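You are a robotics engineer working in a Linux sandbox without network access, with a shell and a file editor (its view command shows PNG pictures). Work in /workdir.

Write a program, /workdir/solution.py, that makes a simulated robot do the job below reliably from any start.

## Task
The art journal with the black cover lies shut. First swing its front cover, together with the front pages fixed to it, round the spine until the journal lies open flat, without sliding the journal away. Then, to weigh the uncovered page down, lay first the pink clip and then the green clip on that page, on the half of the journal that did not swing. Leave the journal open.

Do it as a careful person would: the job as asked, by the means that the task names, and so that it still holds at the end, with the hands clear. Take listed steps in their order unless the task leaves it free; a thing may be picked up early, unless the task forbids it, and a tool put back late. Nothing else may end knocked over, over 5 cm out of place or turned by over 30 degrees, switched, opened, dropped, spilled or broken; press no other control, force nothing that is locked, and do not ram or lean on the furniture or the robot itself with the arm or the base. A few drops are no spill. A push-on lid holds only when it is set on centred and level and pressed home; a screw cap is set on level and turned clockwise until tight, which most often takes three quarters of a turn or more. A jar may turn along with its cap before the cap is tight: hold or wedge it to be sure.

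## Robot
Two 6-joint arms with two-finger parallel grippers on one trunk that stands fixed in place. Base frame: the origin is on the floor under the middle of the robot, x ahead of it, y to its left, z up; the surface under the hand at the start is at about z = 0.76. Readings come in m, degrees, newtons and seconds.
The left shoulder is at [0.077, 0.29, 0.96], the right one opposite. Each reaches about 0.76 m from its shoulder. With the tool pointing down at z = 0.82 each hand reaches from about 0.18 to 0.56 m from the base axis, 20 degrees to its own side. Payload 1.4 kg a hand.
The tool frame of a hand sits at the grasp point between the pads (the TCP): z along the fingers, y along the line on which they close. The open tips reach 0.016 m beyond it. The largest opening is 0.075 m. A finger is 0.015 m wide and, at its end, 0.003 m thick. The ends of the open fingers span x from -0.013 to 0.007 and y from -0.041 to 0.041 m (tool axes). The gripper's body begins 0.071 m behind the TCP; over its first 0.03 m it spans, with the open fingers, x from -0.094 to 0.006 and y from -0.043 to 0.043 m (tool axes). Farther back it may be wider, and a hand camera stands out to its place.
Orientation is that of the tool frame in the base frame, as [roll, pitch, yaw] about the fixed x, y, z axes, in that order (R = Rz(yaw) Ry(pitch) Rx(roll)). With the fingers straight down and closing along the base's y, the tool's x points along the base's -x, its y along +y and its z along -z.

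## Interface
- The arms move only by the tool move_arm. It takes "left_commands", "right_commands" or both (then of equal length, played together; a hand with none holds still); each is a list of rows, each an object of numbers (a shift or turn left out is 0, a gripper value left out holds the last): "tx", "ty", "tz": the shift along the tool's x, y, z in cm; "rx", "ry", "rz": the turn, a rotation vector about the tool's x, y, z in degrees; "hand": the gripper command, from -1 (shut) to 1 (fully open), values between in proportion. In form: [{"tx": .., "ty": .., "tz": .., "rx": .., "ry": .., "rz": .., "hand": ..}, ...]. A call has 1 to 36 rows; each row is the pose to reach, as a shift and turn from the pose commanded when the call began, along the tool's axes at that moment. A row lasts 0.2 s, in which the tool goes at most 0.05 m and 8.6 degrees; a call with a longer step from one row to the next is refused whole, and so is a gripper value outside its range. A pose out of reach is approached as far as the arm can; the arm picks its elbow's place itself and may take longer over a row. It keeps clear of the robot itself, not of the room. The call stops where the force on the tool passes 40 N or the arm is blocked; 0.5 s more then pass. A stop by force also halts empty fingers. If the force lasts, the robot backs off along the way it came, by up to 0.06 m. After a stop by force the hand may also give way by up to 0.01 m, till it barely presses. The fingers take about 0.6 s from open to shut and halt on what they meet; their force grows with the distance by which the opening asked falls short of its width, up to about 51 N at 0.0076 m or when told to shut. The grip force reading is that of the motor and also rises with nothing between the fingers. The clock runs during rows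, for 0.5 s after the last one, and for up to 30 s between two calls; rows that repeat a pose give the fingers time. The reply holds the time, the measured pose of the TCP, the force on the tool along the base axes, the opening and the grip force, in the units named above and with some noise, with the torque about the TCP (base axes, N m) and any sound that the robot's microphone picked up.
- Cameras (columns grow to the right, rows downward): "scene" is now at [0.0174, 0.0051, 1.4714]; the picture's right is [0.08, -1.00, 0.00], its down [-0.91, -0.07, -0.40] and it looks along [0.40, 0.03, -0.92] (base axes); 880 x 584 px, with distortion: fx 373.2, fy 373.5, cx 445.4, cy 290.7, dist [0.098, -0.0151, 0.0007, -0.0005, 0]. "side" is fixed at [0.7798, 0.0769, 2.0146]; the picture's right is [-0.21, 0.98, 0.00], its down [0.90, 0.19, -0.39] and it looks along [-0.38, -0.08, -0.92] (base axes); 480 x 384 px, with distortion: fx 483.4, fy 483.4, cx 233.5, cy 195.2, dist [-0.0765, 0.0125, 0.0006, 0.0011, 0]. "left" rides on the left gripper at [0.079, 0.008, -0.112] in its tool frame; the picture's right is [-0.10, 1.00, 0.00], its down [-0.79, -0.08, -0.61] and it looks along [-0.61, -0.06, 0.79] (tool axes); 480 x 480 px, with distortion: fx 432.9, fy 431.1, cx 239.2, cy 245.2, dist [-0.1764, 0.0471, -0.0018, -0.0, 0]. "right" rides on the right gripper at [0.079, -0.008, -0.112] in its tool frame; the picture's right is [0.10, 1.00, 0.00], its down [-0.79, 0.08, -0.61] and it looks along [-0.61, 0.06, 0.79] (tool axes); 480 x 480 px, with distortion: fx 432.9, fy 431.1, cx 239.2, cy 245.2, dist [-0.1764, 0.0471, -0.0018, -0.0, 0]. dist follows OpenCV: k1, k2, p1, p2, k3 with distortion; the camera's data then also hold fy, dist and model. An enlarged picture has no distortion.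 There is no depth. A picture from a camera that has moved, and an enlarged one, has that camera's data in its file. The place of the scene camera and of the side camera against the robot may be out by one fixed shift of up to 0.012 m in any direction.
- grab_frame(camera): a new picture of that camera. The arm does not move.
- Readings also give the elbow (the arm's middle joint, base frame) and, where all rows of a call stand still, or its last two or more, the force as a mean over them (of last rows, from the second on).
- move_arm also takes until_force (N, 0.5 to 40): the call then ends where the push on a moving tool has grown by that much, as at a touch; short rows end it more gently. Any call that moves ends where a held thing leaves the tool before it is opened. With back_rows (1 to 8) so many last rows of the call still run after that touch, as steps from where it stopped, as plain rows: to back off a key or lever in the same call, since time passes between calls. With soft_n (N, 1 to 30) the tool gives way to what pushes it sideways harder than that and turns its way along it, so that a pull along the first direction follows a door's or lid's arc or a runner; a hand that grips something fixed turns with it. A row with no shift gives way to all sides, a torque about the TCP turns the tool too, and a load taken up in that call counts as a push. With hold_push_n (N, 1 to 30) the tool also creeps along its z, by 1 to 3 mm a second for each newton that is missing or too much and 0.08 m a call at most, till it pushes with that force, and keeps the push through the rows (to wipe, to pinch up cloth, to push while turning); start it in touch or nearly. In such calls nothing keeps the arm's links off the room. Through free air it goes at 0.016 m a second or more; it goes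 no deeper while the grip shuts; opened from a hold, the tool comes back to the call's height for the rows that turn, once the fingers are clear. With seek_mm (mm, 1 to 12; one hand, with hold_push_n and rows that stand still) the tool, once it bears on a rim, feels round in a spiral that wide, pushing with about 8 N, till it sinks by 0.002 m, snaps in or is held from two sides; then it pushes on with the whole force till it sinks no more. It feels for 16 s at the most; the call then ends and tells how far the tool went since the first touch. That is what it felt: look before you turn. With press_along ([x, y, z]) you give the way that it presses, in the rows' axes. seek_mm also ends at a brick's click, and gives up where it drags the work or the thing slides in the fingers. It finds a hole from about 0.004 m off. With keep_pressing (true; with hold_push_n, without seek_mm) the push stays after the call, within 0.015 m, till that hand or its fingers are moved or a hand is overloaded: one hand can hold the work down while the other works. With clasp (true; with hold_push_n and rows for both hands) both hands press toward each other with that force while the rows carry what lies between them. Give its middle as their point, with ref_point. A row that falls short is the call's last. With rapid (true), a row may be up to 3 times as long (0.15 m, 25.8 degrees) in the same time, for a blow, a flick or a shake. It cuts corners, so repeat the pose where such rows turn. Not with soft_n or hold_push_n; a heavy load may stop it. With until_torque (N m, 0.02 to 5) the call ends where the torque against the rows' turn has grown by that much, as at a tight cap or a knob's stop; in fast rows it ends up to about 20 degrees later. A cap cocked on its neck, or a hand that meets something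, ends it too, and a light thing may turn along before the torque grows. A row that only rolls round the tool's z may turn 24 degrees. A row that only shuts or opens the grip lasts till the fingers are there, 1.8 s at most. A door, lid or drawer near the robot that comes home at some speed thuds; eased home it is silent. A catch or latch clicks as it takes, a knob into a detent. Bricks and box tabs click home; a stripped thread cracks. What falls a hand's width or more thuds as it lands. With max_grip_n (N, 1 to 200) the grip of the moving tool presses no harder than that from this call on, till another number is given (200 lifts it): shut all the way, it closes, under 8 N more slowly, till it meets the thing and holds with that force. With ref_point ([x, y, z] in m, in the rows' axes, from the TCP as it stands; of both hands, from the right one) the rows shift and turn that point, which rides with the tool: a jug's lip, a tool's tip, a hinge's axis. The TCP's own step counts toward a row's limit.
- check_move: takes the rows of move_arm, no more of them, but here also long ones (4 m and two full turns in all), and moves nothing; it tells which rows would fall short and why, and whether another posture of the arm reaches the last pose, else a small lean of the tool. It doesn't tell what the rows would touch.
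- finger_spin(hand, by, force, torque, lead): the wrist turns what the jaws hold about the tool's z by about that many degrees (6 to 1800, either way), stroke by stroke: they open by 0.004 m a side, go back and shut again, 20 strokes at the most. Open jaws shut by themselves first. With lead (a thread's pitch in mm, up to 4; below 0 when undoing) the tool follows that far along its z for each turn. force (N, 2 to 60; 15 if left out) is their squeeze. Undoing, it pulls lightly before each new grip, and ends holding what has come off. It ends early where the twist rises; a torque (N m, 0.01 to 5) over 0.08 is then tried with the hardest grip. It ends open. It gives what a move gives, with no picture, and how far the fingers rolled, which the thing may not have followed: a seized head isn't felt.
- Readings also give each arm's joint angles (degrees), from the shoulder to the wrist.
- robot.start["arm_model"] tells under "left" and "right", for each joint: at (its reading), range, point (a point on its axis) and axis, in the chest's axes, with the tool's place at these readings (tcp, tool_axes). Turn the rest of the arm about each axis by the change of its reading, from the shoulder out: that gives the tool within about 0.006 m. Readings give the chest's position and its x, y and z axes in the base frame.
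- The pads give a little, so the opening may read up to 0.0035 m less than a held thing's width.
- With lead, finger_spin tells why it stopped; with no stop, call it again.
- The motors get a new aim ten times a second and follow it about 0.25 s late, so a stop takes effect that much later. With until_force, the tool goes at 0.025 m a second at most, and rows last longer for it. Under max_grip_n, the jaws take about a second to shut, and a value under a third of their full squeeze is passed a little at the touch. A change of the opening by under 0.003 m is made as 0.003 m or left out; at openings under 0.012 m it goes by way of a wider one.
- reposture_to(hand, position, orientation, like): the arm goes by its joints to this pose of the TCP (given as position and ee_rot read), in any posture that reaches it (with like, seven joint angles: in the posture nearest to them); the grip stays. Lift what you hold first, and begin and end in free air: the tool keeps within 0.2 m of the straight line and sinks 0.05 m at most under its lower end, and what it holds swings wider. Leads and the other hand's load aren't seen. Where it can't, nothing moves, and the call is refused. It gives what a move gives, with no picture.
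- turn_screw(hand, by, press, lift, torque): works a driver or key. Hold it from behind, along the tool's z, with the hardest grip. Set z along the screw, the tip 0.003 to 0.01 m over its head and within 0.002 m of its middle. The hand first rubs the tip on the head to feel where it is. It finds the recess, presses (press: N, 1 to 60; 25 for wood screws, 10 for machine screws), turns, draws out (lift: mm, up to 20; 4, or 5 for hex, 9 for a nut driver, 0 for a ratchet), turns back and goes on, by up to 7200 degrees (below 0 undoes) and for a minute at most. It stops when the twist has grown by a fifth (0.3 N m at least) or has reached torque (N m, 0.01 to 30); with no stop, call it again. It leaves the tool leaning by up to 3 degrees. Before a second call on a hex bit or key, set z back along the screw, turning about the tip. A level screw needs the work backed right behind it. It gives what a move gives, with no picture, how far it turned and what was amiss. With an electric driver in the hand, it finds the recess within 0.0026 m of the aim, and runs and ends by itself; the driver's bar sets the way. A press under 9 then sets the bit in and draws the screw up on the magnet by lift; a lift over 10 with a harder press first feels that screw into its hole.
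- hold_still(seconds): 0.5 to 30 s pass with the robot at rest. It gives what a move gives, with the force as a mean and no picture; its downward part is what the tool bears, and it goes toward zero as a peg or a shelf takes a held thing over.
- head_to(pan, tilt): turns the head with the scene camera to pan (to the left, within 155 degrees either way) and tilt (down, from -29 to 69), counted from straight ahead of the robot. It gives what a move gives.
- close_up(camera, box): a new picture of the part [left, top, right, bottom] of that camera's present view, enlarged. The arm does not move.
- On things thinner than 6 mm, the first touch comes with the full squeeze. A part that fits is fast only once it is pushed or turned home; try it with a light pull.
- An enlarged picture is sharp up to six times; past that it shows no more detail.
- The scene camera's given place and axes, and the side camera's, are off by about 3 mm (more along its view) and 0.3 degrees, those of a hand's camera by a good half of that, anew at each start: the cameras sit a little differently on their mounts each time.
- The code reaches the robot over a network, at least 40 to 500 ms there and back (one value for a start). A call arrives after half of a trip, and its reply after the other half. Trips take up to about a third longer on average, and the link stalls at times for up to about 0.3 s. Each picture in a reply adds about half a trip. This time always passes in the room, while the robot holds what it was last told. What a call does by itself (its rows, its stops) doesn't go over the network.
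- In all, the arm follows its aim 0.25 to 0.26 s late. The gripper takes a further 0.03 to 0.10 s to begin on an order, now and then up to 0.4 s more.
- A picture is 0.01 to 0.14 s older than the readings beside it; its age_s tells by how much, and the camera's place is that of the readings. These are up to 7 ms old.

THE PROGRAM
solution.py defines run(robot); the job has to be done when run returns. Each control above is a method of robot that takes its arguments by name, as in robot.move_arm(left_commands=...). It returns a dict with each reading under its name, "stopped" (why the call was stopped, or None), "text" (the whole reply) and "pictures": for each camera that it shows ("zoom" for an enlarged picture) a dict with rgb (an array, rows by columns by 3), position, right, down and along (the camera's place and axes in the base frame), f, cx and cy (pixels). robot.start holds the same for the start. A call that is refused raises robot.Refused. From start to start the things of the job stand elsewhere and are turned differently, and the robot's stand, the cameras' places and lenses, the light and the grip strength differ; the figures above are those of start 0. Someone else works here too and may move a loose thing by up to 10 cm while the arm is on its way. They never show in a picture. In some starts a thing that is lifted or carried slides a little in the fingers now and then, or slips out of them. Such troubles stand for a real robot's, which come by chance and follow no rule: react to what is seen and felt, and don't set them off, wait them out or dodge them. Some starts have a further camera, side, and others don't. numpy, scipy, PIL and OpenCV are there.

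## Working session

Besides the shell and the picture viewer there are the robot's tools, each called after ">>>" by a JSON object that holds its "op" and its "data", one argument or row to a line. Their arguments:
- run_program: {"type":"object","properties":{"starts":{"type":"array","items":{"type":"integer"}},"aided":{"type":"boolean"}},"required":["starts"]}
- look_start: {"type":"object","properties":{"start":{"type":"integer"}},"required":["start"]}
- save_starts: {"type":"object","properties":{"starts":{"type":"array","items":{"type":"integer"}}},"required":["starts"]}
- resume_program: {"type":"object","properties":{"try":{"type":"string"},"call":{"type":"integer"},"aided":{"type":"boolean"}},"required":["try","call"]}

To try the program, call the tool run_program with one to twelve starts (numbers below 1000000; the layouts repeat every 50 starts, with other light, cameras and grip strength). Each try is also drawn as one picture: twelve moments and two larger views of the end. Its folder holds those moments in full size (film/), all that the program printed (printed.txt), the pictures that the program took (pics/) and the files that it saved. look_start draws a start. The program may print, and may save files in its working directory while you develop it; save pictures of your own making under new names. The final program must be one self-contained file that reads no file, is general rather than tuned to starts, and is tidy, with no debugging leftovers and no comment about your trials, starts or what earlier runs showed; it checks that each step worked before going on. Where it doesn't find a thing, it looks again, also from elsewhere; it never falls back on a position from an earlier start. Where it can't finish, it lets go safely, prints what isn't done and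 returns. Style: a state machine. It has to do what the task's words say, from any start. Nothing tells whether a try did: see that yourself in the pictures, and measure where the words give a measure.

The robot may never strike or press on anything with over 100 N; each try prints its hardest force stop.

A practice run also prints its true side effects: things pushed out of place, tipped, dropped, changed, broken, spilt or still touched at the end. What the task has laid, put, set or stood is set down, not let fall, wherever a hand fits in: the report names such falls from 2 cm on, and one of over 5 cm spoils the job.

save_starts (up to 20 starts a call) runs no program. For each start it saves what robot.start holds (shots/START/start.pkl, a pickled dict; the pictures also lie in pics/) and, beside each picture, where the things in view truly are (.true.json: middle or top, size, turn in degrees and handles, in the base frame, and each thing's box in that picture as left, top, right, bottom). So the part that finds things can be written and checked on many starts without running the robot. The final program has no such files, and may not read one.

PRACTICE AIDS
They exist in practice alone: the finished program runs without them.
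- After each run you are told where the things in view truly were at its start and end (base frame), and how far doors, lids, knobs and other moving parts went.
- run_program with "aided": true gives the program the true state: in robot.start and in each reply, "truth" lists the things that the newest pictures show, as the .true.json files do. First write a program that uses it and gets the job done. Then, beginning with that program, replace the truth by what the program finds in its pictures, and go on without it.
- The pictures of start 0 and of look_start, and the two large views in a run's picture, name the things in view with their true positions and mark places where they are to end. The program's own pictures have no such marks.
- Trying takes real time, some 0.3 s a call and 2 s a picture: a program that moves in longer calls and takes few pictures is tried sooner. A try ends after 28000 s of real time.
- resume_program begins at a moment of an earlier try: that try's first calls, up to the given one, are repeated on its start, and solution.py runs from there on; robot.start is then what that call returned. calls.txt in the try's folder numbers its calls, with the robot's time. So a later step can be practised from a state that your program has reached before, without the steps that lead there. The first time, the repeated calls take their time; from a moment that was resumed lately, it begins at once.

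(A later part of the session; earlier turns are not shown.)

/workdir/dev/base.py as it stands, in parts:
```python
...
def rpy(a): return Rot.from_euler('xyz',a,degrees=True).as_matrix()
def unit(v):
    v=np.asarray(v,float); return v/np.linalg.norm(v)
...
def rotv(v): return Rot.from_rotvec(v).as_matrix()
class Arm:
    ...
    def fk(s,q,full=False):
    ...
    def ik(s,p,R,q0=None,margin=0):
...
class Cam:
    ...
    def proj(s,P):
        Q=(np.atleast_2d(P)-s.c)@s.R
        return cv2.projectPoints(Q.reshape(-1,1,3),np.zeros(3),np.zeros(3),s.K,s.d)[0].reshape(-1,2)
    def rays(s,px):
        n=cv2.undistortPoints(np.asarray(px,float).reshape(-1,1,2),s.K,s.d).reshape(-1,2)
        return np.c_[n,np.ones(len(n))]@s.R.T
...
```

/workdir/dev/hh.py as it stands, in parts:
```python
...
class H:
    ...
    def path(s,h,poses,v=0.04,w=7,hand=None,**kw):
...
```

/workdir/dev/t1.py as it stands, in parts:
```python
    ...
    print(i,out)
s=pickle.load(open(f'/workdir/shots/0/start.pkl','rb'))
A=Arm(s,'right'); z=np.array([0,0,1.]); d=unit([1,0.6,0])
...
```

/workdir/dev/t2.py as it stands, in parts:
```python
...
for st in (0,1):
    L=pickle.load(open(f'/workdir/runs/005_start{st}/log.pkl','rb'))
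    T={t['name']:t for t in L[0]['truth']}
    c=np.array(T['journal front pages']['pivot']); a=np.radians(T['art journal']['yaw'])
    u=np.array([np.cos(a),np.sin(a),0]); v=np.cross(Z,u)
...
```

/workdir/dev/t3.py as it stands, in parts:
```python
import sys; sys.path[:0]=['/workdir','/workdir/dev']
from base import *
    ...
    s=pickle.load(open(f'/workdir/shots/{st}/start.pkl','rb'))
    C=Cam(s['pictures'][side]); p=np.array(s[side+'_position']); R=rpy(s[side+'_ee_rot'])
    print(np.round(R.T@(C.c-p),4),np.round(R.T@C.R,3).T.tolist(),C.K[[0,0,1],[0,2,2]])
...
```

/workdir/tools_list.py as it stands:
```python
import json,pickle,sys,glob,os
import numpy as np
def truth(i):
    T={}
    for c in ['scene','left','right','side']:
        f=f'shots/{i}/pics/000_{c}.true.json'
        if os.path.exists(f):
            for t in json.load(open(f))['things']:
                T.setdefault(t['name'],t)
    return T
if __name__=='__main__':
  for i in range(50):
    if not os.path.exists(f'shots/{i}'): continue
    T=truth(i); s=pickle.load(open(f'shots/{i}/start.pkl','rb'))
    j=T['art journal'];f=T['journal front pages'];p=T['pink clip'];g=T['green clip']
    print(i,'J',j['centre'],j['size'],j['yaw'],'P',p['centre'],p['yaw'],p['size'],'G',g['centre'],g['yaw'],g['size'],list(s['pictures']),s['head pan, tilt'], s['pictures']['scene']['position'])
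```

View /workdir/v/m.png

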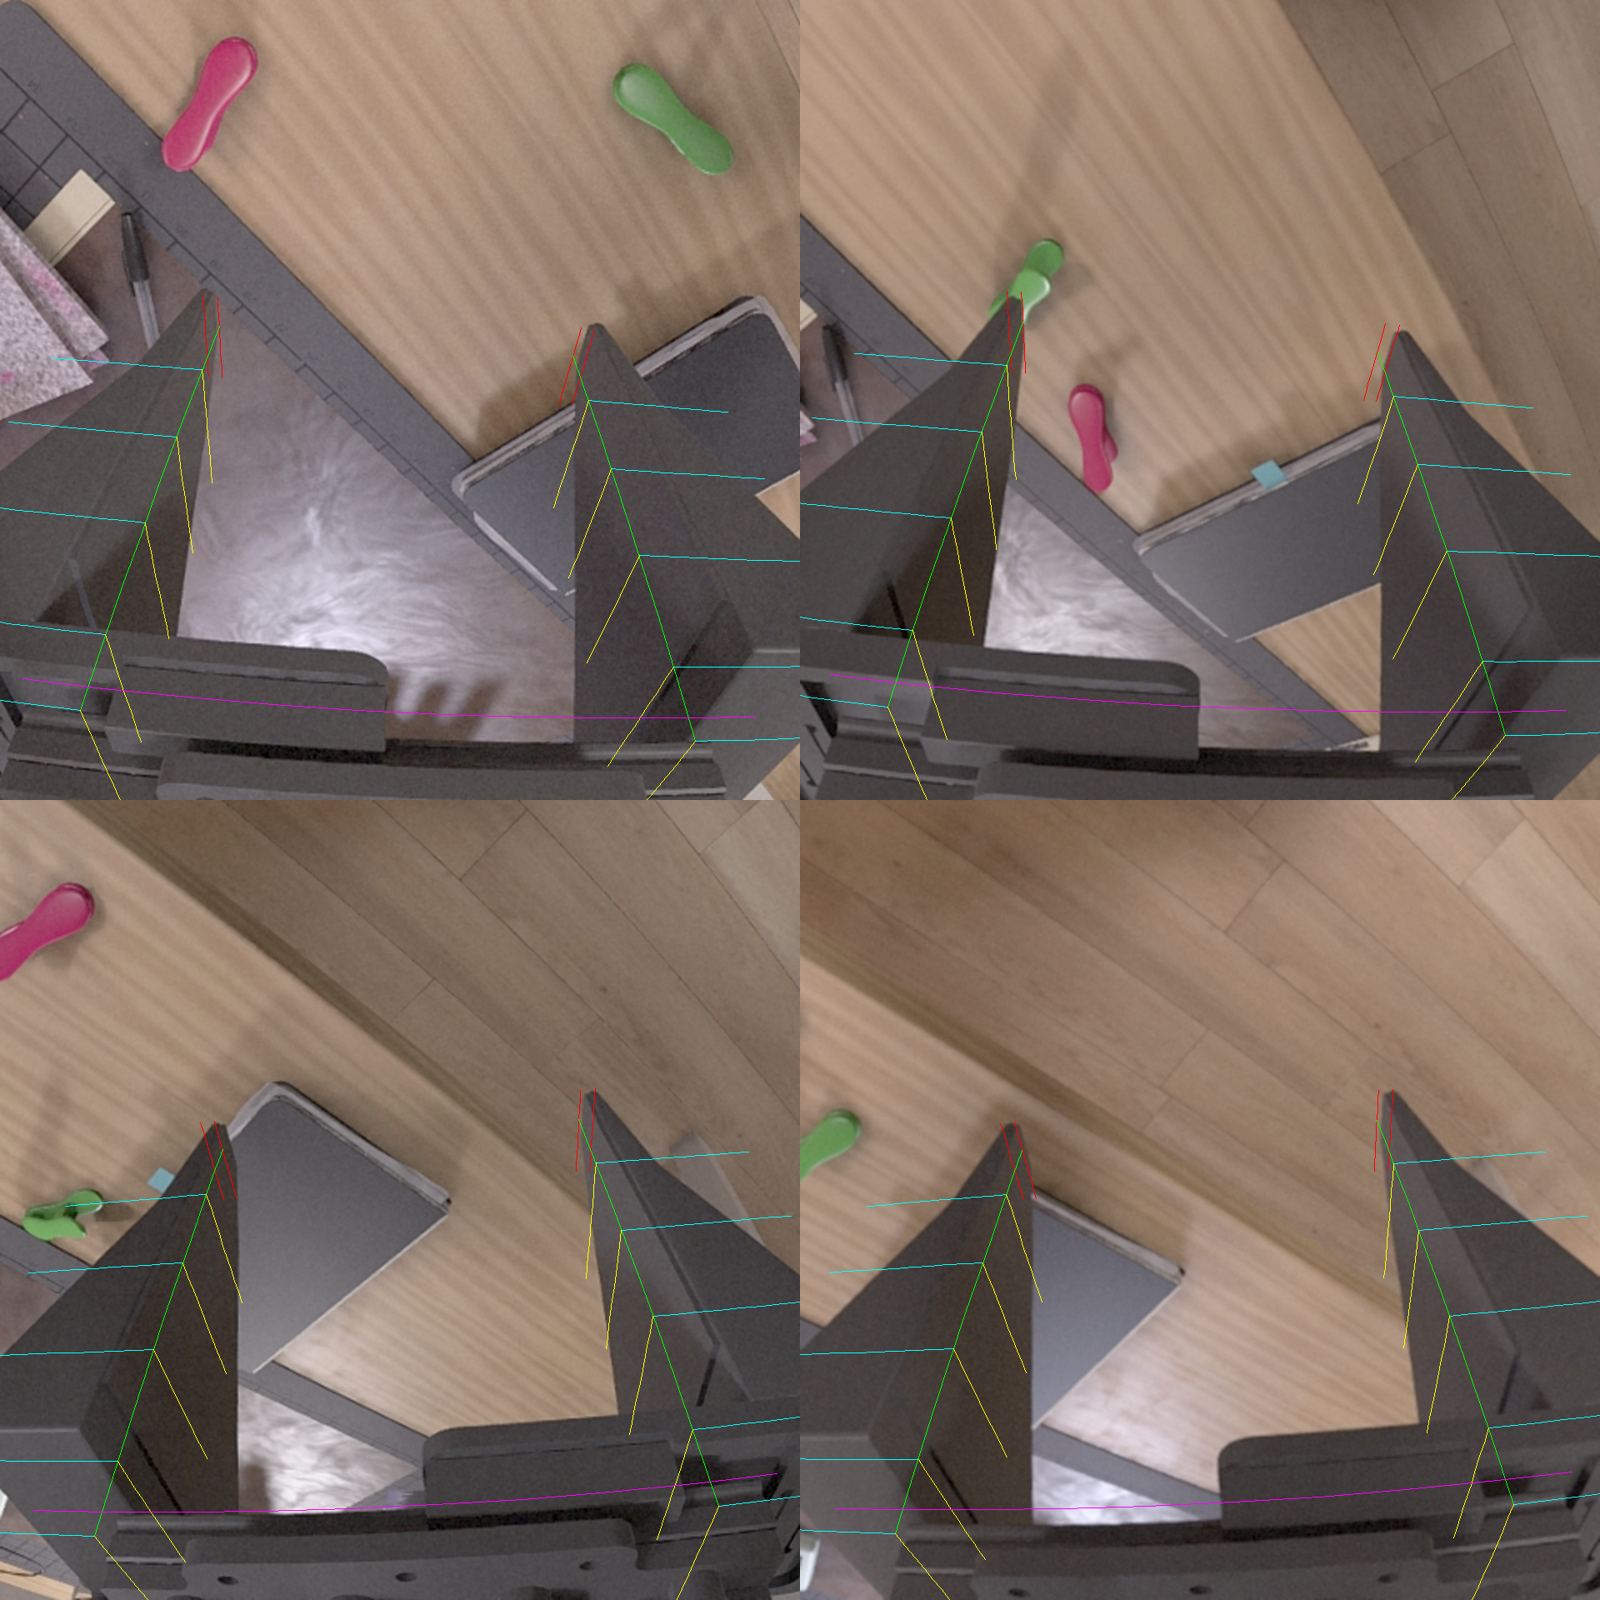

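```bash
cd /workdir; cat > dev/per.py <<'E'
from scipy.optimize import least_squares
from scipy import ndimage
Z=np.array([0,0,1.])
G=dict(u0=0.003,u1=0.134,hl=0.108,top=0.0055,tu=0.1545,tv0=-0.0185,tv1=-0.002,tw=0.002)
def edges(G):
    u0,u1,hl,top,tu,tv0,tv1,tw=[G[k] for k in('u0','u1','hl','top','tu','tv0','tv1','tw')]
    E=[((u0,-hl+.008,top),(u0,hl-.008,top),(-1,0,0),20,0),
       ((u1,-hl+.016,top),(u1,hl-.016,top),(1,0,0),20,0),
       ((u0+.008,-hl,top),(u1-.016,-hl,top),(0,-1,0),14,0),
       ((u0+.012,hl,top),(u1-.03,hl,top),(0,1,0),10,0),
       ((tu,tv0+.002,tw),(tu,tv1-.002,tw),(1,0,0),6,1),
       ((tu-.013,tv0,tw),(tu-.002,tv0,tw),(0,-1,0),5,1),
       ((tu-.013,tv1,tw),(tu-.002,tv1,tw),(0,1,0),5,1)]
    P=[];N=[];D=[];K=[];I=[]
    for i,(a,b,n,m,k) in enumerate(E):
        P+=list(np.linspace(a,b,m)); N+=[n]*m; D+=[unit(np.subtract(b,a))]*m; K+=[k]*m; I+=[i]*m
    return tuple(map(np.array,(P,N,D,K,I)))
def teal(rgb):
    f=cv2.GaussianBlur(rgb.astype('float32'),(0,0),0.8)
    return (np.minimum(f[...,1],f[...,2])-f[...,0])/(f.mean(2)+15)
def hand_mask(C,p,R,w):
    m=np.zeros(C.rgb.shape[:2],'uint8')
    for sg in(-1,1):
        P=np.array([(0.010,-0.002,0.019),(-0.004,-0.003,0.019),(0.010,0.006,0.019),(0.012,0.031,-0.05),(-0.085,-0.003,-0.07),(0.012,-0.002,-0.065),(0.012,0.031,-0.065)])
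        P[:,1]=sg*(P[:,1]+w/2)
        cv2.fillConvexPoly(m,cv2.convexHull(C.proj(P@R.T+p).astype(np.int32)),1)
    P=np.array([(0.01,y,zz) for y in np.linspace(-0.06,0.06,5) for zz in(-0.059,-0.1)])
    cv2.fillConvexPoly(m,cv2.convexHull(C.proj(P@R.T+p).astype(np.int32)),1)
    return m
def sample(img,px):
    return cv2.remap(img,px[...,0].astype('float32'),px[...,1].astype('float32'),cv2.INTER_LINEAR,borderMode=cv2.BORDER_REPLICATE)
def find_edges(C,img,tl,mask,o,R,model,reach):
    P,N,D,K,I=model
    W=o+P@R.T; px=C.proj(W); t=C.proj(W+1e-3*D@R.T)-px; t/=np.linalg.norm(t,axis=1)[:,None]
    n=np.c_[t[:,1],-t[:,0]]; out=C.proj(W+1e-3*N@R.T)-px; n*=np.sign((n*out).sum(1))[:,None]
    ppm=(n*out).sum(1)
    found=[]
    for i in range(len(P)):
        r=max(4.,ppm[i]*1000*(min(reach,0.006) if K[i] else reach))
        s=np.arange(-r-3,r+3,0.5)
        g=px[i]+s[:,None,None]*n[i]+np.linspace(-2,2,5)[None,:,None]*t[i]
        ok=(g[:,2]>2).all(1)&(g[:,2]<np.array(img.shape[1::-1])-3).all(1)&(sample(mask,g).max(1)==0)
        if K[i]:
            v=sample(tl,g).mean(1); hi=v[:len(v)//2].max()
            if hi<0.12: continue
            a=int(np.argmax(v[:len(v)//2])); b=np.nonzero(v[a:]<hi*0.5)[0]
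            if not len(b): continue
            j=a+b[0]; v3=sample(img,g).mean(1); gr=np.linalg.norm(np.gradient(v3,axis=0),axis=1)
            lo=max(1,j-3); j=lo+int(np.argmax(gr[lo:j+4]))
        else:
            v3=sample(img,g).mean(1); gr=np.linalg.norm(np.gradient(v3,axis=0),axis=1)
            first=np.nonzero(ok)[0]
            if len(first)<10: continue
            a=first[0]; ref=v3[a:a+6].mean(0)
            if np.ptp(ref)>0.3*ref.mean(): continue
            dev=np.linalg.norm(v3-ref,axis=1); b=np.nonzero(dev[a:]>0.3*ref.mean()+4)[0]
            if not len(b): continue
            j=a+b[0]; lo=max(1,j-2); j=lo+int(np.argmax(gr[lo:j+4]))
        if j<3 or j>len(s)-3 or not ok[j-3:j+3].all(): continue
        den=gr[j-1]-2*gr[j]+gr[j+1]; d=np.clip(0.5*(gr[j-1]-gr[j+1])/den,-1,1) if den<0 else 0
        found.append((i,*(px[i]+(s[j]+0.5*d)*n[i]),*n[i]))
    return np.array(found).reshape(-1,5)
def fit(C,mask,o,R,model,sig=(0.03,0.1),reaches=(0.02,0.012,0.006,0.003,0.002)):
    img=cv2.GaussianBlur(C.rgb.astype('float32'),(0,0),0.7); tl=teal(C.rgb); o0,R0=o,R; x=np.zeros(6)
    piv=model[0][model[3]==1].mean(0)
    def pose(x):
        R=rotv(x[3:])@R0; return o0+x[:3]+R0@piv-R@piv,R
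    for reach in reaches:
        F=find_edges(C,img,tl,mask,*pose(x),model,reach); idx=F[:,0].astype(int)
        def res(x):
            o,R=pose(x); e=((C.proj(o+model[0][idx]@R.T)-F[:,1:3])*F[:,3:5]).sum(1)
            return np.r_[e,x[:3]/sig[0]*0.5,x[3:]/sig[1]*0.5]
        r=least_squares(res,x,loss='soft_l1' if reach>0.01 else 'cauchy',f_scale=max(0.7,reach*150),x_scale=[1e-3]*3+[1e-2]*3); x=r.x
    return pose(x),F,r.fun[:-6]
def tab_blob(C,mask,near):
    m=((teal(C.rgb)>0.13)&(mask==0)).astype('uint8'); n,lab,st,cen=cv2.connectedComponentsWithStats(m)
    c=[(np.linalg.norm(cen[i]-near),i) for i in range(1,n) if st[i,4]>25]
    return cen[min(c)[1]] if c else None
E
cat > dev/t4.py <<'E'
import sys; sys.path[:0]=['/workdir','/workdir/dev']
exec(open('/workdir/dev/base.py').read()); exec(open('/workdir/dev/per.py').read())
from PIL import Image
np.set_printoptions(precision=1,suppress=True,linewidth=200)
outs=[]; data=[]
for st in (0,1):
    L=pickle.load(open(f'/workdir/runs/005_start{st}/log.pkl','rb'))
    T={t['name']:t for t in L[0]['truth']}
    c=np.array(T['journal front pages']['pivot']); a=np.radians(T['art journal']['yaw'])
    u=np.array([np.cos(a),np.sin(a),0]); v=np.cross(Z,u); RJ=np.c_[u,v,Z]@rotv([np.radians(0.9),0,0])
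    for r in L[1:]:
        for side in('left','right'):
            if side not in r['pictures']: continue
            C=Cam(r['pictures'][side])
            C0=Cam(L[0]['pictures'][side]); p0=np.array(L[0][side+'_position']); R0=rpy(L[0][side+'_ee_rot'])
            R=C.R@C0.R.T@R0; p=C.c-R@R0.T@(C0.c-p0)
            mask=hand_mask(C,p,R,0.075); model=edges(G)
            tab=c+RJ@[0.145,-0.01,0.002]; b=tab_blob(C,mask,C.proj(tab)[0])
            if b is None: continue
            rv=np.cross(unit(tab-C.c),unit(C.rays(b)[0])); Q=rotv(rv)
            (o,Rj),F,e=fit(C,mask,C.c+Q@(c-C.c),Q@RJ,model)
            Q=RJ@Rj.T; pt=c+Q@(p-o)
            print(st,side,len(F),'rms %.2f'%np.sqrt(np.median(e**2)),'dp',(pt-p)*1000,'drot',np.degrees(Rot.from_matrix(Q).as_rotvec()),[round(float(np.median(e[model[4][F[:,0].astype(int)]==k])),1) if (model[4][F[:,0].astype(int)]==k).any() else None for k in range(7)])
            data.append((st,side,C,o,Rj,F,p,R,c,RJ))
            im=((C.rgb/255.)**0.6*255).astype('uint8'); im[mask>0]//=2
            for q in C.proj(o+model[0]@Rj.T): cv2.circle(im,tuple(np.round(q).astype(int).tolist()),1,(255,0,0),-1)
            for q in F[:,1:3]: cv2.circle(im,tuple(np.round(q).astype(int).tolist()),1,(0,255,0),-1)
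            outs.append(im)
pickle.dump([(d[0],d[1],{k:getattr(d[2],k) for k in('c','R','K','d')})+d[3:] for d in data],open('/workdir/dev/d4.pkl','wb'))
Image.fromarray(np.vstack([np.hstack(outs[k:k+4]) for k in(0,4,8)])).save('/workdir/v/m.png')
E
python3 dev/t4.py
```

```text
0 right 77 rms 0.18 dp [ 6.9 -6.3  0.1] drot [-1.5  2.9  1.1] [0.0, 0.1, 0.0, -0.0, -0.4, -0.3, 0.0]
0 right 74 rms 0.16 dp [ 6.1 -6.3 -2.1] drot [-1.4  3.   1.2] [-0.0, 0.1, 0.1, 0.0, -0.5, -0.2, -0.0]
0 right 73 rms 0.13 dp [ 6.1 -8.3 -3.3] drot [-1.5  2.7  1.2] [0.0, -0.1, 0.0, -0.1, 0.1, -0.2, -0.0]
0 right 72 rms 0.07 dp [ 4.  -5.7 -2. ] drot [-1.9  2.4  1.1] [-0.0, 0.1, -0.0, -0.1, -0.1, -0.1, -0.0]
0 right 62 rms 0.06 dp [ 4.3 -4.8 -9.1] drot [-1.6  1.6  0.7] [0.0, -0.0, None, -0.0, -0.0, 0.1, 0.1]
0 right 59 rms 0.44 dp [ 12.3  -9.5 -16.1] drot [0.3 2.  2. ] [0.1, 0.3, None, -0.1, -0.6, 0.4, 0.5]
0 right 74 rms 0.14 dp [ 7.  -6.8 -4.5] drot [-0.9  2.6  1.3] [-0.1, 0.0, 0.0, -0.0, -0.1, -0.2, -0.0]
0 right 66 rms 0.23 dp [ 7.9 -5.6 -7.2] drot [-0.8  3.2  1.4] [-0.0, 0.2, 0.0, None, -0.6, -0.2, -0.0]
0 right 67 rms 0.18 dp [ 7.3 -6.4 -4.7] drot [-1.2  2.8  1.6] [-0.0, -0.1, 0.0, None, 0.2, -0.4, -0.3]
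0 right 57 rms 0.15 dp [ 6.4 -6.5 -2.1] drot [-1.   2.9  1.4] [-0.0, 0.1, 0.1, 0.0, -0.4, -0.1, 0.0]
0 left 74 rms 0.14 dp [-1.2 13.8 -5. ] drot [ 1.   2.8 -0.3] [-0.0, 0.1, 0.0, 0.1, -1.6, -0.1, 0.0]
0 left 74 rms 0.08 dp [-1.9 10.3 -5.5] drot [ 1.   2.9 -0.4] [0.0, 0.1, 0.0, -0.5, -2.1, -0.1, 0.1]
0 left 79 rms 0.11 dp [-1.1  9.8 -8.4] drot [ 0.3  2.5 -0.3] [-0.0, 0.0, 0.1, -0.0, -1.8, -0.3, 0.2]
0 left 72 rms 0.12 dp [-2.2 11.6 -6.5] drot [ 0.2  3.1 -0.8] [0.0, 0.1, 0.0, 0.1, -0.6, -0.1, -0.0]
1 right 73 rms 0.16 dp [ 5.9 -1.4  3. ] drot [-2.5 -0.1  4.7] [0.0, 0.0, 0.0, -0.1, None, -0.1, 0.2]
1 right 77 rms 0.11 dp [3.6 1.  1.5] drot [-3.2 -0.6  4.5] [-0.0, 0.0, 0.0, -0.1, 0.0, -0.3, -0.1]
1 right 70 rms 0.12 dp [-0.6  1.7  0.5] drot [-3.4 -1.1  4.2] [-0.0, 0.1, 0.1, 0.0, -0.2, -0.2, -0.1]
1 right 63 rms 0.19 dp [-2.8  3.4 -6.8] drot [-3.1 -2.1  3.9] [0.0, 0.2, None, 0.0, -0.4, 0.2, 0.1]
1 right 61 rms 0.31 dp [ 1.9  1.7 -8.1] drot [-2.8 -2.3  3. ] [0.1, 0.2, None, -0.2, -0.1, 0.1, 0.2]
1 right 68 rms 0.18 dp [9.1 1.7 2.8] drot [-2.4 -0.9  4.4] [-0.0, 0.2, 0.1, 0.0, -0.4, -0.3, -0.1]
1 right 66 rms 0.26 dp [7.4 6.4 0.5] drot [-2.  -0.6  4.4] [-0.0, 0.1, 0.1, None, -1.1, -0.3, -0.0]
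1 right 67 rms 0.18 dp [6.8 4.9 6.2] drot [-3.4 -1.4  3.4] [-0.0, -0.0, 0.0, None, -0.1, -0.5, -0.2]
1 left 57 rms 0.16 dp [ -5.3 -16.8  -4.6] drot [ 4.  -5.1 -2.3] [0.0, 0.2, None, -3.2, -0.3, 0.2, 0.4]
1 left 58 rms 0.06 dp [-3.3 -1.   2.5] drot [ 1.1 -2.8 -2.3] [-0.0, 0.1, 0.1, None, -2.3, -0.1, 0.0]
1 left 75 rms 0.12 dp [-4.9 -1.7  2.9] drot [ 0.5 -2.8 -2.2] [-0.0, 0.0, 0.1, -0.0, -2.0, -0.1, 0.0]
1 left 73 rms 0.16 dp [-2.5  1.9  2.1] drot [ 0.8 -2.1 -2.6] [-0.0, 0.2, 0.1, -0.3, -1.2, -0.1, 0.0]
```

View /workdir/v/m.png

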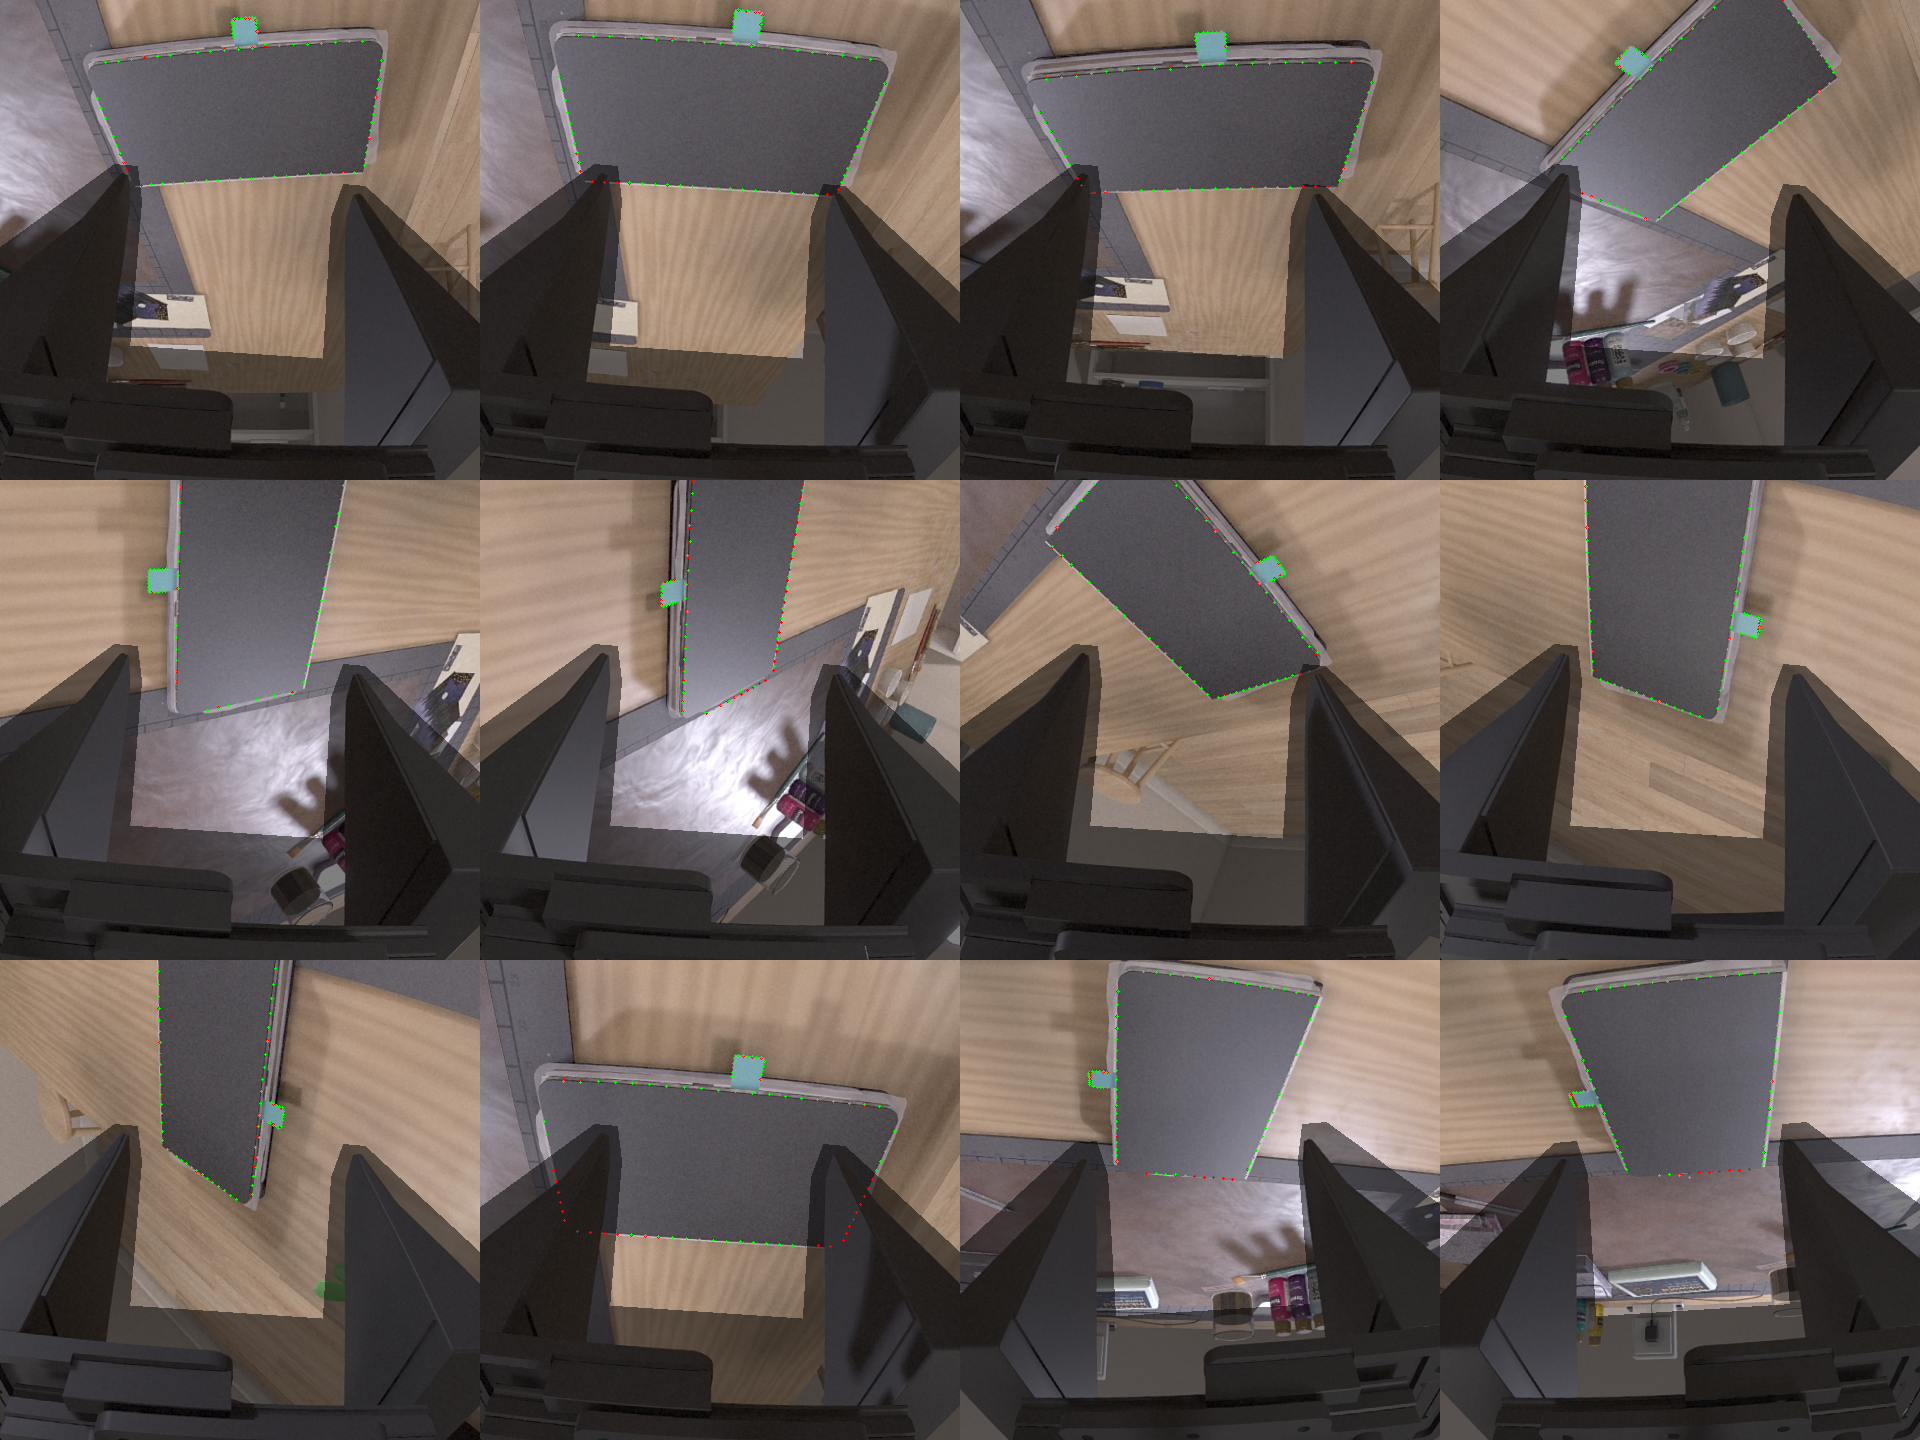

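```bash
cd /workdir; cat > dev/t5.py <<'E'
import sys; sys.path[:0]=['/workdir','/workdir/dev']
exec(open('/workdir/dev/base.py').read()); exec(open('/workdir/dev/per.py').read())
np.set_printoptions(precision=1,suppress=True,linewidth=200)
D=pickle.load(open('/workdir/dev/d4.pkl','rb'))
cams=[]
for d in D:
    C=Cam.__new__(Cam); C.__dict__.update(d[2]); cams.append(C)
keys=['u1','tu','tv0','tv1','tw']
def res(x):
    g=dict(G); g.update({k:G[k]+x[i] for i,k in enumerate(keys)}); m=edges(g); out=[]
    for n,(d,C) in enumerate(zip(D,cams)):
        y=x[5+6*n:11+6*n]; o=d[3]+y[:3]; R=rotv(y[3:])@d[4]; F=d[5]
        out.append(((C.proj(o+m[0][F[:,0].astype(int)]@R.T)-F[:,1:3])*F[:,3:5]).sum(1))
    return np.concatenate(out)
r=least_squares(res,np.zeros(5+6*len(D)),loss='cauchy',f_scale=0.5,x_scale=1e-3,max_nfev=30)
print({k:round(G[k]+r.x[i],5) for i,k in enumerate(keys)})
for n,d in enumerate(D):
    y=r.x[5+6*n:11+6*n]; o=d[3]+y[:3]; Rj=rotv(y[3:])@d[4]; p,R,c,RJ=d[6:]
    Q=RJ@Rj.T; pt=c+Q@(p-o)
    print(d[0],d[1],'dp',(pt-p)*1000,'drot',np.degrees(Rot.from_matrix(Q).as_rotvec()),'cam->J',(c+RJ@[0.07,0,0]-d[2]['c'])*1000)
E
python3 dev/t5.py
```

```text
{'u1': np.float64(0.13513), 'tu': np.float64(0.15679), 'tv0': np.float64(-0.0198), 'tv1': np.float64(-0.00335), 'tw': np.float64(0.00357)}
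0 right dp [ 2.1 -6.  -1.9] drot [-1.4  1.9  0.6] cam->J [ 183.7  136.4 -280.9]
0 right dp [ 1.1 -5.3 -2.8] drot [-1.6  1.9  0.7] cam->J [ 140.5  148.4 -250.4]
0 right dp [ 3.1 -7.5 -4.6] drot [-1.5  2.   0.7] cam->J [ 193.6  145.1 -205.6]
0 right dp [ 1.7 -6.5 -4.1] drot [-1.6  1.7  0.9] cam->J [ 238.4   96.4 -246. ]
0 right dp [ 1.7 -5.8 -5.6] drot [-1.5  1.8  0.9] cam->J [ 208.9   38.9 -288.6]
0 right dp [  9.9 -10.3 -14.1] drot [0.4 2.2 1.9] cam->J [ 287.3  105.3 -223.6]
0 right dp [ 1.3 -5.5 -2.9] drot [-1.4  1.9  0.6] cam->J [ 105.   231.1 -255. ]
0 right dp [ 1.  -3.8 -5. ] drot [-1.5  2.   0.7] cam->J [  30.9  196.7 -298.5]
0 right dp [ 1.3 -2.8 -7.5] drot [-1.2  1.8  0.9] cam->J [ 100.1  278.4 -234.9]
0 right dp [ 2.  -5.4 -2.3] drot [-1.4  1.8  0.7] cam->J [ 131.3  141.8 -219.9]
0 left dp [-2.8 12.6 -2.2] drot [ 1.5  2.9 -0.2] cam->J [ 215.2 -135.2 -255.9]
0 left dp [-2.9 10.7 -3.1] drot [ 1.2  3.1 -0.4] cam->J [ 176.5 -187.8 -220.5]
0 left dp [ 0.1 10.4 -5.5] drot [ 0.5  3.  -0.5] cam->J [  73.8 -228.4 -266. ]
0 left dp [-4.5  9.3 -3.6] drot [ 0.8  3.1 -0.6] cam->J [ 229.4  -92.2 -258.9]
1 right dp [ 1.2 -0.8  0.9] drot [-2.5 -1.1  4.2] cam->J [ 183.9  137.9 -281.8]
1 right dp [ 0.8  1.7 -0.1] drot [-3.1 -1.4  4.1] cam->J [ 192.4  144.4 -205.4]
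1 right dp [-2.7  0.8 -1.7] drot [-3.1 -1.7  4.1] cam->J [ 237.1   97.4 -244.7]
1 right dp [-5.4  2.7 -3.2] drot [-3.  -1.9  4.1] cam->J [ 210.    38.8 -291.5]
1 right dp [ 0.4  1.3 -8.3] drot [-2.7 -2.5  3. ] cam->J [ 284.2  106.4 -221.8]
1 right dp [3.  3.2 3.4] drot [-2.8 -1.7  3.6] cam->J [ 104.6  232.5 -256.8]
1 right dp [0.3 8.8 2.3] drot [-2.8 -1.8  3.9] cam->J [  29.1  199.8 -298.3]
1 right dp [0.6 7.9 3.8] drot [-3.5 -2.4  2.7] cam->J [  98.8  278.4 -233. ]
1 left dp [-5.1 -3.1  4.3] drot [ 1.6 -2.7 -2.3] cam->J [ 212.7 -136.  -258.3]
1 left dp [-5.2 -1.1  4.4] drot [ 1.4 -3.  -2.3] cam->J [ 174.4 -188.5 -216.3]
1 left dp [-4.1 -1.4  6.4] drot [ 0.9 -2.4 -2.5] cam->J [  75.5 -228.8 -262.1]
1 left dp [-4.6 -0.2  4.3] drot [ 1.3 -2.1 -2.5] cam->J [ 229.   -91.4 -256. ]
```

```bash
cd /workdir; sed -i 's/^G=dict.*/G=dict(u0=0.003,u1=0.1351,hl=0.108,top=0.0055,tu=0.1568,tv0=-0.0198,tv1=-0.0034,tw=0.0036)/' dev/per.py; cat > dev/t6.py <<'E'
import sys,json; sys.path[:0]=['/workdir','/workdir/dev']
exec(open('/workdir/dev/base.py').read()); exec(open('/workdir/dev/per.py').read())
from PIL import Image
np.set_printoptions(precision=1,suppress=True,linewidth=200)
s=pickle.load(open('/workdir/shots/0/start.pkl','rb')); side='right'
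C0=Cam(s['pictures'][side]); p0=np.array(s[side+'_position']); R0=rpy(s[side+'_ee_rot'])
outs=[]
for n in('004','006','008','010','019'):
    d=json.load(open(f'/workdir/runs/004_start0/pics/{n}_right.json')); d['rgb']=np.asarray(Image.open(f'/workdir/runs/004_start0/pics/{n}_right.png').convert('RGB'))
    C=Cam(d); R=C.R@C0.R.T@R0; p=C.c-R@R0.T@(C0.c-p0)
    c=np.array([0.556,0.084,0.774]) if n<'010' else np.array([0.571,0.104,0.774]); a=np.radians(-134 if n<'010' else -131)
    u=np.array([np.cos(a),np.sin(a),0]); RJ=np.c_[u,np.cross(Z,u),Z]@rotv([np.radians(0.9),0,0])
    Q=rotv(np.radians([-1.2,1.8,0.9])); pt=p+[0.001,-0.003,-0.007]
    o=p+Q.T@(c-pt); Rj=Q.T@RJ
    mask=hand_mask(C,p,R,0.02); model=edges(G)
    (o,Rj),F,e=fit(C,mask,o,Rj,model,sig=(0.01,0.02),reaches=(0.006,0.004,0.003,0.002))
    Q=RJ@Rj.T; pt=c+Q@(p-o)
    print(n,len(F),'rms %.2f'%np.sqrt(np.median(e**2)),'dp',(pt-p)*1000,'drot',np.degrees(Rot.from_matrix(Q).as_rotvec()),'tips',[(Rj.T@(p+R@[0.004,y,0.016]-o)*1000) for y in(-0.01,0.01)])
    im=((C.rgb/255.)**0.6*255).astype('uint8'); im[mask>0]//=2
    for q in C.proj(o+model[0]@Rj.T): cv2.circle(im,tuple(np.round(q).astype(int).tolist()),1,(255,0,0),-1)
    for q in F[:,1:3]: cv2.circle(im,tuple(np.round(q).astype(int).tolist()),1,(0,255,0),-1)
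    outs.append(im)
Image.fromarray(np.hstack(outs[:4])).save('/workdir/v/m.png')
E
python3 dev/t6.py
```

```text
004 46 rms 0.06 dp [ 2.3 -3.2 -8.6] drot [-2.   1.6  0.9] tips [array([166.8,  -0.4, 110.3]), array([180.3,  -0.4,  95.5])]
006 29 rms 0.05 dp [  2.1  -3.8 -11.7] drot [-1.8  1.4  0.8] tips [array([160.9,  -1.2,   2.9]), array([174.5,  -1.3, -11.7])]
008 26 rms 0.05 dp [  2.9  -4.7 -11. ] drot [-1.7  1.4  0.9] tips [array([157.1,   0. ,   1.2]), array([170.6,  -0. , -13.6])]
010 25 rms 0.04 dp [  3.7  -7.1 -12. ] drot [-1.7  1.4  1. ] tips [array([154.9,  -0.4,   2.7]), array([168.1,  -1. , -12.2])]
019 11 rms 2.79 dp [ -4.6 -12.   -6. ] drot [4.2 1.9 0.6] tips [array([164.8,  -4.8,  26.4]), array([177.2,  -6.7,  10.8])]
```

View /workdir/v/m.png

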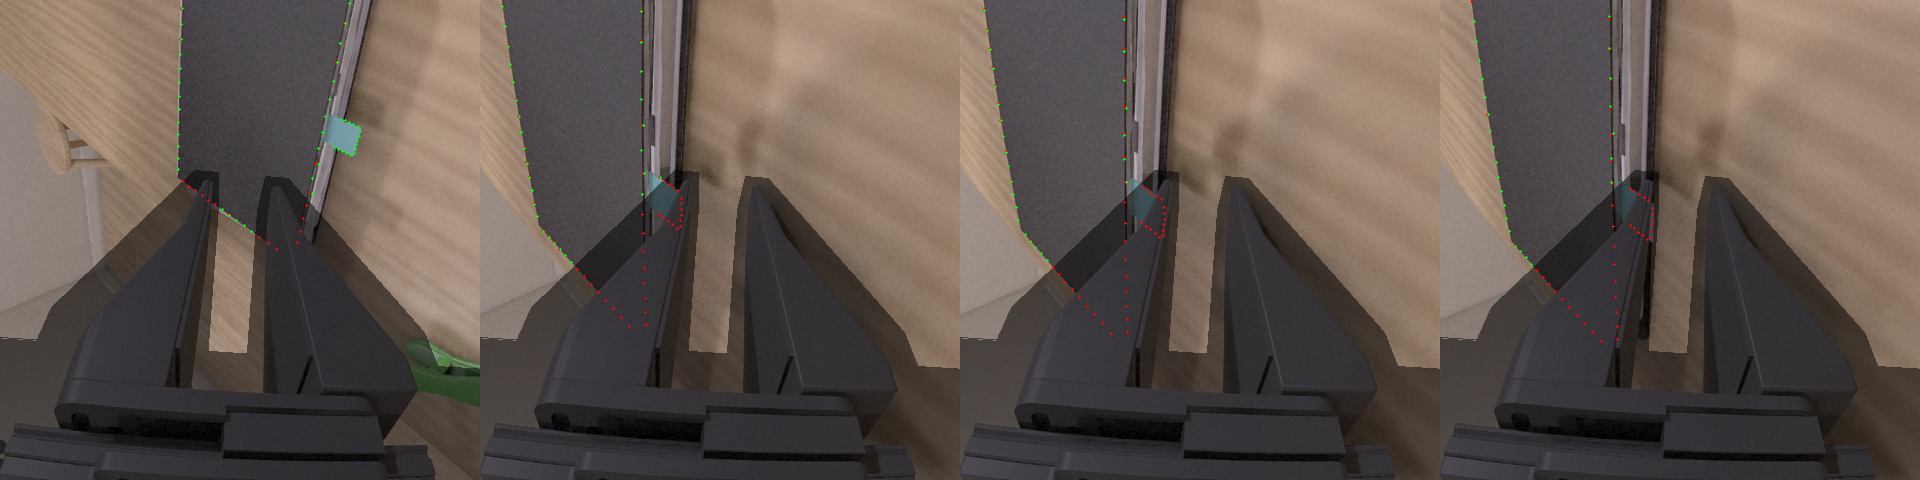

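```bash
cd /workdir; python3 dev/t4.py > /dev/null; cat > dev/t7.py <<'E'
import sys; sys.path[:0]=['/workdir','/workdir/dev']
exec(open('/workdir/dev/base.py').read()); exec(open('/workdir/dev/per.py').read())
from tools_list import truth
np.set_printoptions(precision=1,suppress=True,linewidth=200)
D=pickle.load(open('/workdir/dev/d4.pkl','rb'))
for st in(0,1):
  for side in('right','left'):
    A=Arm(pickle.load(open(f'/workdir/shots/{st}/start.pkl','rb')),side); Hs=[];ys=[]
    for d in D:
        if d[:2]!=(st,side): continue
        o,Rj,F,p,R,c,RJ=d[3:]; Q=RJ@Rj.T; pt=c+Q@(p-o)
        q,e=A.ik(p,R); pp,RR,P,Ax=A.fk(q,True)
        Hs.append(np.block([[np.cross(Ax,pp-P).T,np.eye(3)],[Ax.T,np.zeros((3,3))]])); ys.append(np.r_[pt-p,Rot.from_matrix(Q).as_rotvec()])
    W=np.tile(np.r_[[1/0.002]*3,[1/0.007]*3],len(ys)); Hh=np.vstack(Hs); y=np.concatenate(ys); pr=np.r_[[1/0.035]*6,1/0.003,1/0.003,1/0.003]
    x=least_squares(lambda x:np.r_[W*(Hh@x-y),pr*x],np.zeros(9),loss='soft_l1').x
    print(st,side,np.degrees(x[:6]),x[6:]*1000); e=(y-Hh@x).reshape(-1,6); print(np.c_[e[:,:3]*1000,np.degrees(e[:,3:])])
for i in range(30):
    T=truth(i); c=np.array(T['journal front pages']['pivot']); a=np.radians(T['art journal']['yaw'])
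    u=np.array([np.cos(a),np.sin(a),0]); v=np.cross(Z,u)
    print(i,[(int((T[k]['centre']-c)@u*1000),int((T[k]['centre']-c)@v*1000)) for k in('pink clip','green clip')],end='; ')
E
python3 dev/t7.py
```

```text
0 right [-0.1  0.2  0.1  2.1 -0.2 -0.8] [ 8.5 -0.5  0.5]
[[  0.4   0.5   0.9   0.1   0.   -0.2]
 [ -0.4   1.    0.   -0.2   0.1  -0.1]
 [  1.3  -1.   -0.4   0.1   0.2   0. ]
 [  0.2  -0.5   0.5  -0.1  -0.    0.2]
 [  0.4  -0.5  -0.   -0.2  -0.    0.2]
 [ 10.7  -1.8 -20.3   1.9  -1.8   0.1]
 [ -0.6  -0.2   1.9  -0.    0.1  -0.2]
 [ -1.2   0.8   0.9  -0.1   0.3   0. ]
 [ -1.9   0.2   0.1   0.1   0.1   0.2]
 [  0.7   1.   -0.9  -0.1  -0.1  -0. ]]
0 left [-1.3  0.9 -1.   3.5 -1.1 -1.4] [2.3 0.8 1.1]
[[-0.1  0.9  0.8  0.1 -0.2  0.2]
 [ 0.3 -0.1  0.4  0.3  0.2  0. ]
 [ 2.6  0.4 -0.2 -0.4 -0.  -0.1]
 [-1.2 -0.8 -0.4 -0.   0.2 -0.2]]
1 right [ 0.8  0.  -0.3  0.6  1.4 -4.4] [ 0.8  1.9 -0. ]
[[ 1.4 -1.7  0.2  0.1  0.1 -0.3]
 [ 0.4  0.3 -0.7 -0.1  0.2  0.1]
 [-1.1 -0.  -0.1 -0.1  0.   0.1]
 [-1.6  0.3 -0.3 -0.1 -0.   0.1]
 [ 2.2 -1.1 -5.9  0.8 -0.4  0.1]
 [ 1.2 -0.6  1.6 -0.   0.1 -0.4]
 [-0.4  2.3  0.1 -0.  -0.  -0.1]
 [-1.2  2.3  1.7 -0.1 -0.1 -0. ]]
1 left [ 0.6 -1.6  1.3 -0.8  0.7 -2.4] [-1.5  0.4 -0.8]
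[[ 0.9  1.9  1.4 -0.3  0.5  0.2]
 [-2.  -0.9 -1.4  0.3 -0.8  0. ]
 [-1.   0.3 -0.9 -0.2 -0.3 -0.1]
 [ 1.  -0.7  0.5  0.3  0.1 -0.2]]
0 [(396, 48), (252, -114)]; 1 [(231, 64), (330, 31)]; 2 [(299, 48), (193, -25)]; 3 [(332, -4), (279, 68)]; 4 [(278, -100), (183, 69)]; 5 [(266, 72), (308, 35)]; 6 [(394, 0), (269, -68)]; 7 [(253, -71), (267, 71)]; 8 [(299, 89), (292, -50)]; 9 [(231, -116), (166, 30)]; 10 [(349, -43), (209, -67)]; 11 [(213, -103), (295, 50)]; 12 [(350, -51), (298, 1)]; 13 [(321, -15), (225, 0)]; 14 [(245, 57), (222, -84)]; 15 [(394, 8), (284, -11)]; 16 [(365, -55), (196, -50)]; 17 [(216, 80), (263, 20)]; 18 [(210, -84), (323, -6)]; 19 [(228, 9), (246, -92)]; 20 [(292, -103), (237, -57)]; 21 [(275, -31), (178, -93)]; 22 [(188, 16), (191, -58)]; 23 [(325, -64), (177, 60)]; 24 [(335, 13), (201, -47)]; 25 [(239, -15), (217, 86)]; 26 [(368, -58), (329, 43)]; 27 [(229, -14), (185, 74)]; 28 [(304, -39), (211, 38)]; 29 [(293, -19), (198, -40)]; 
```

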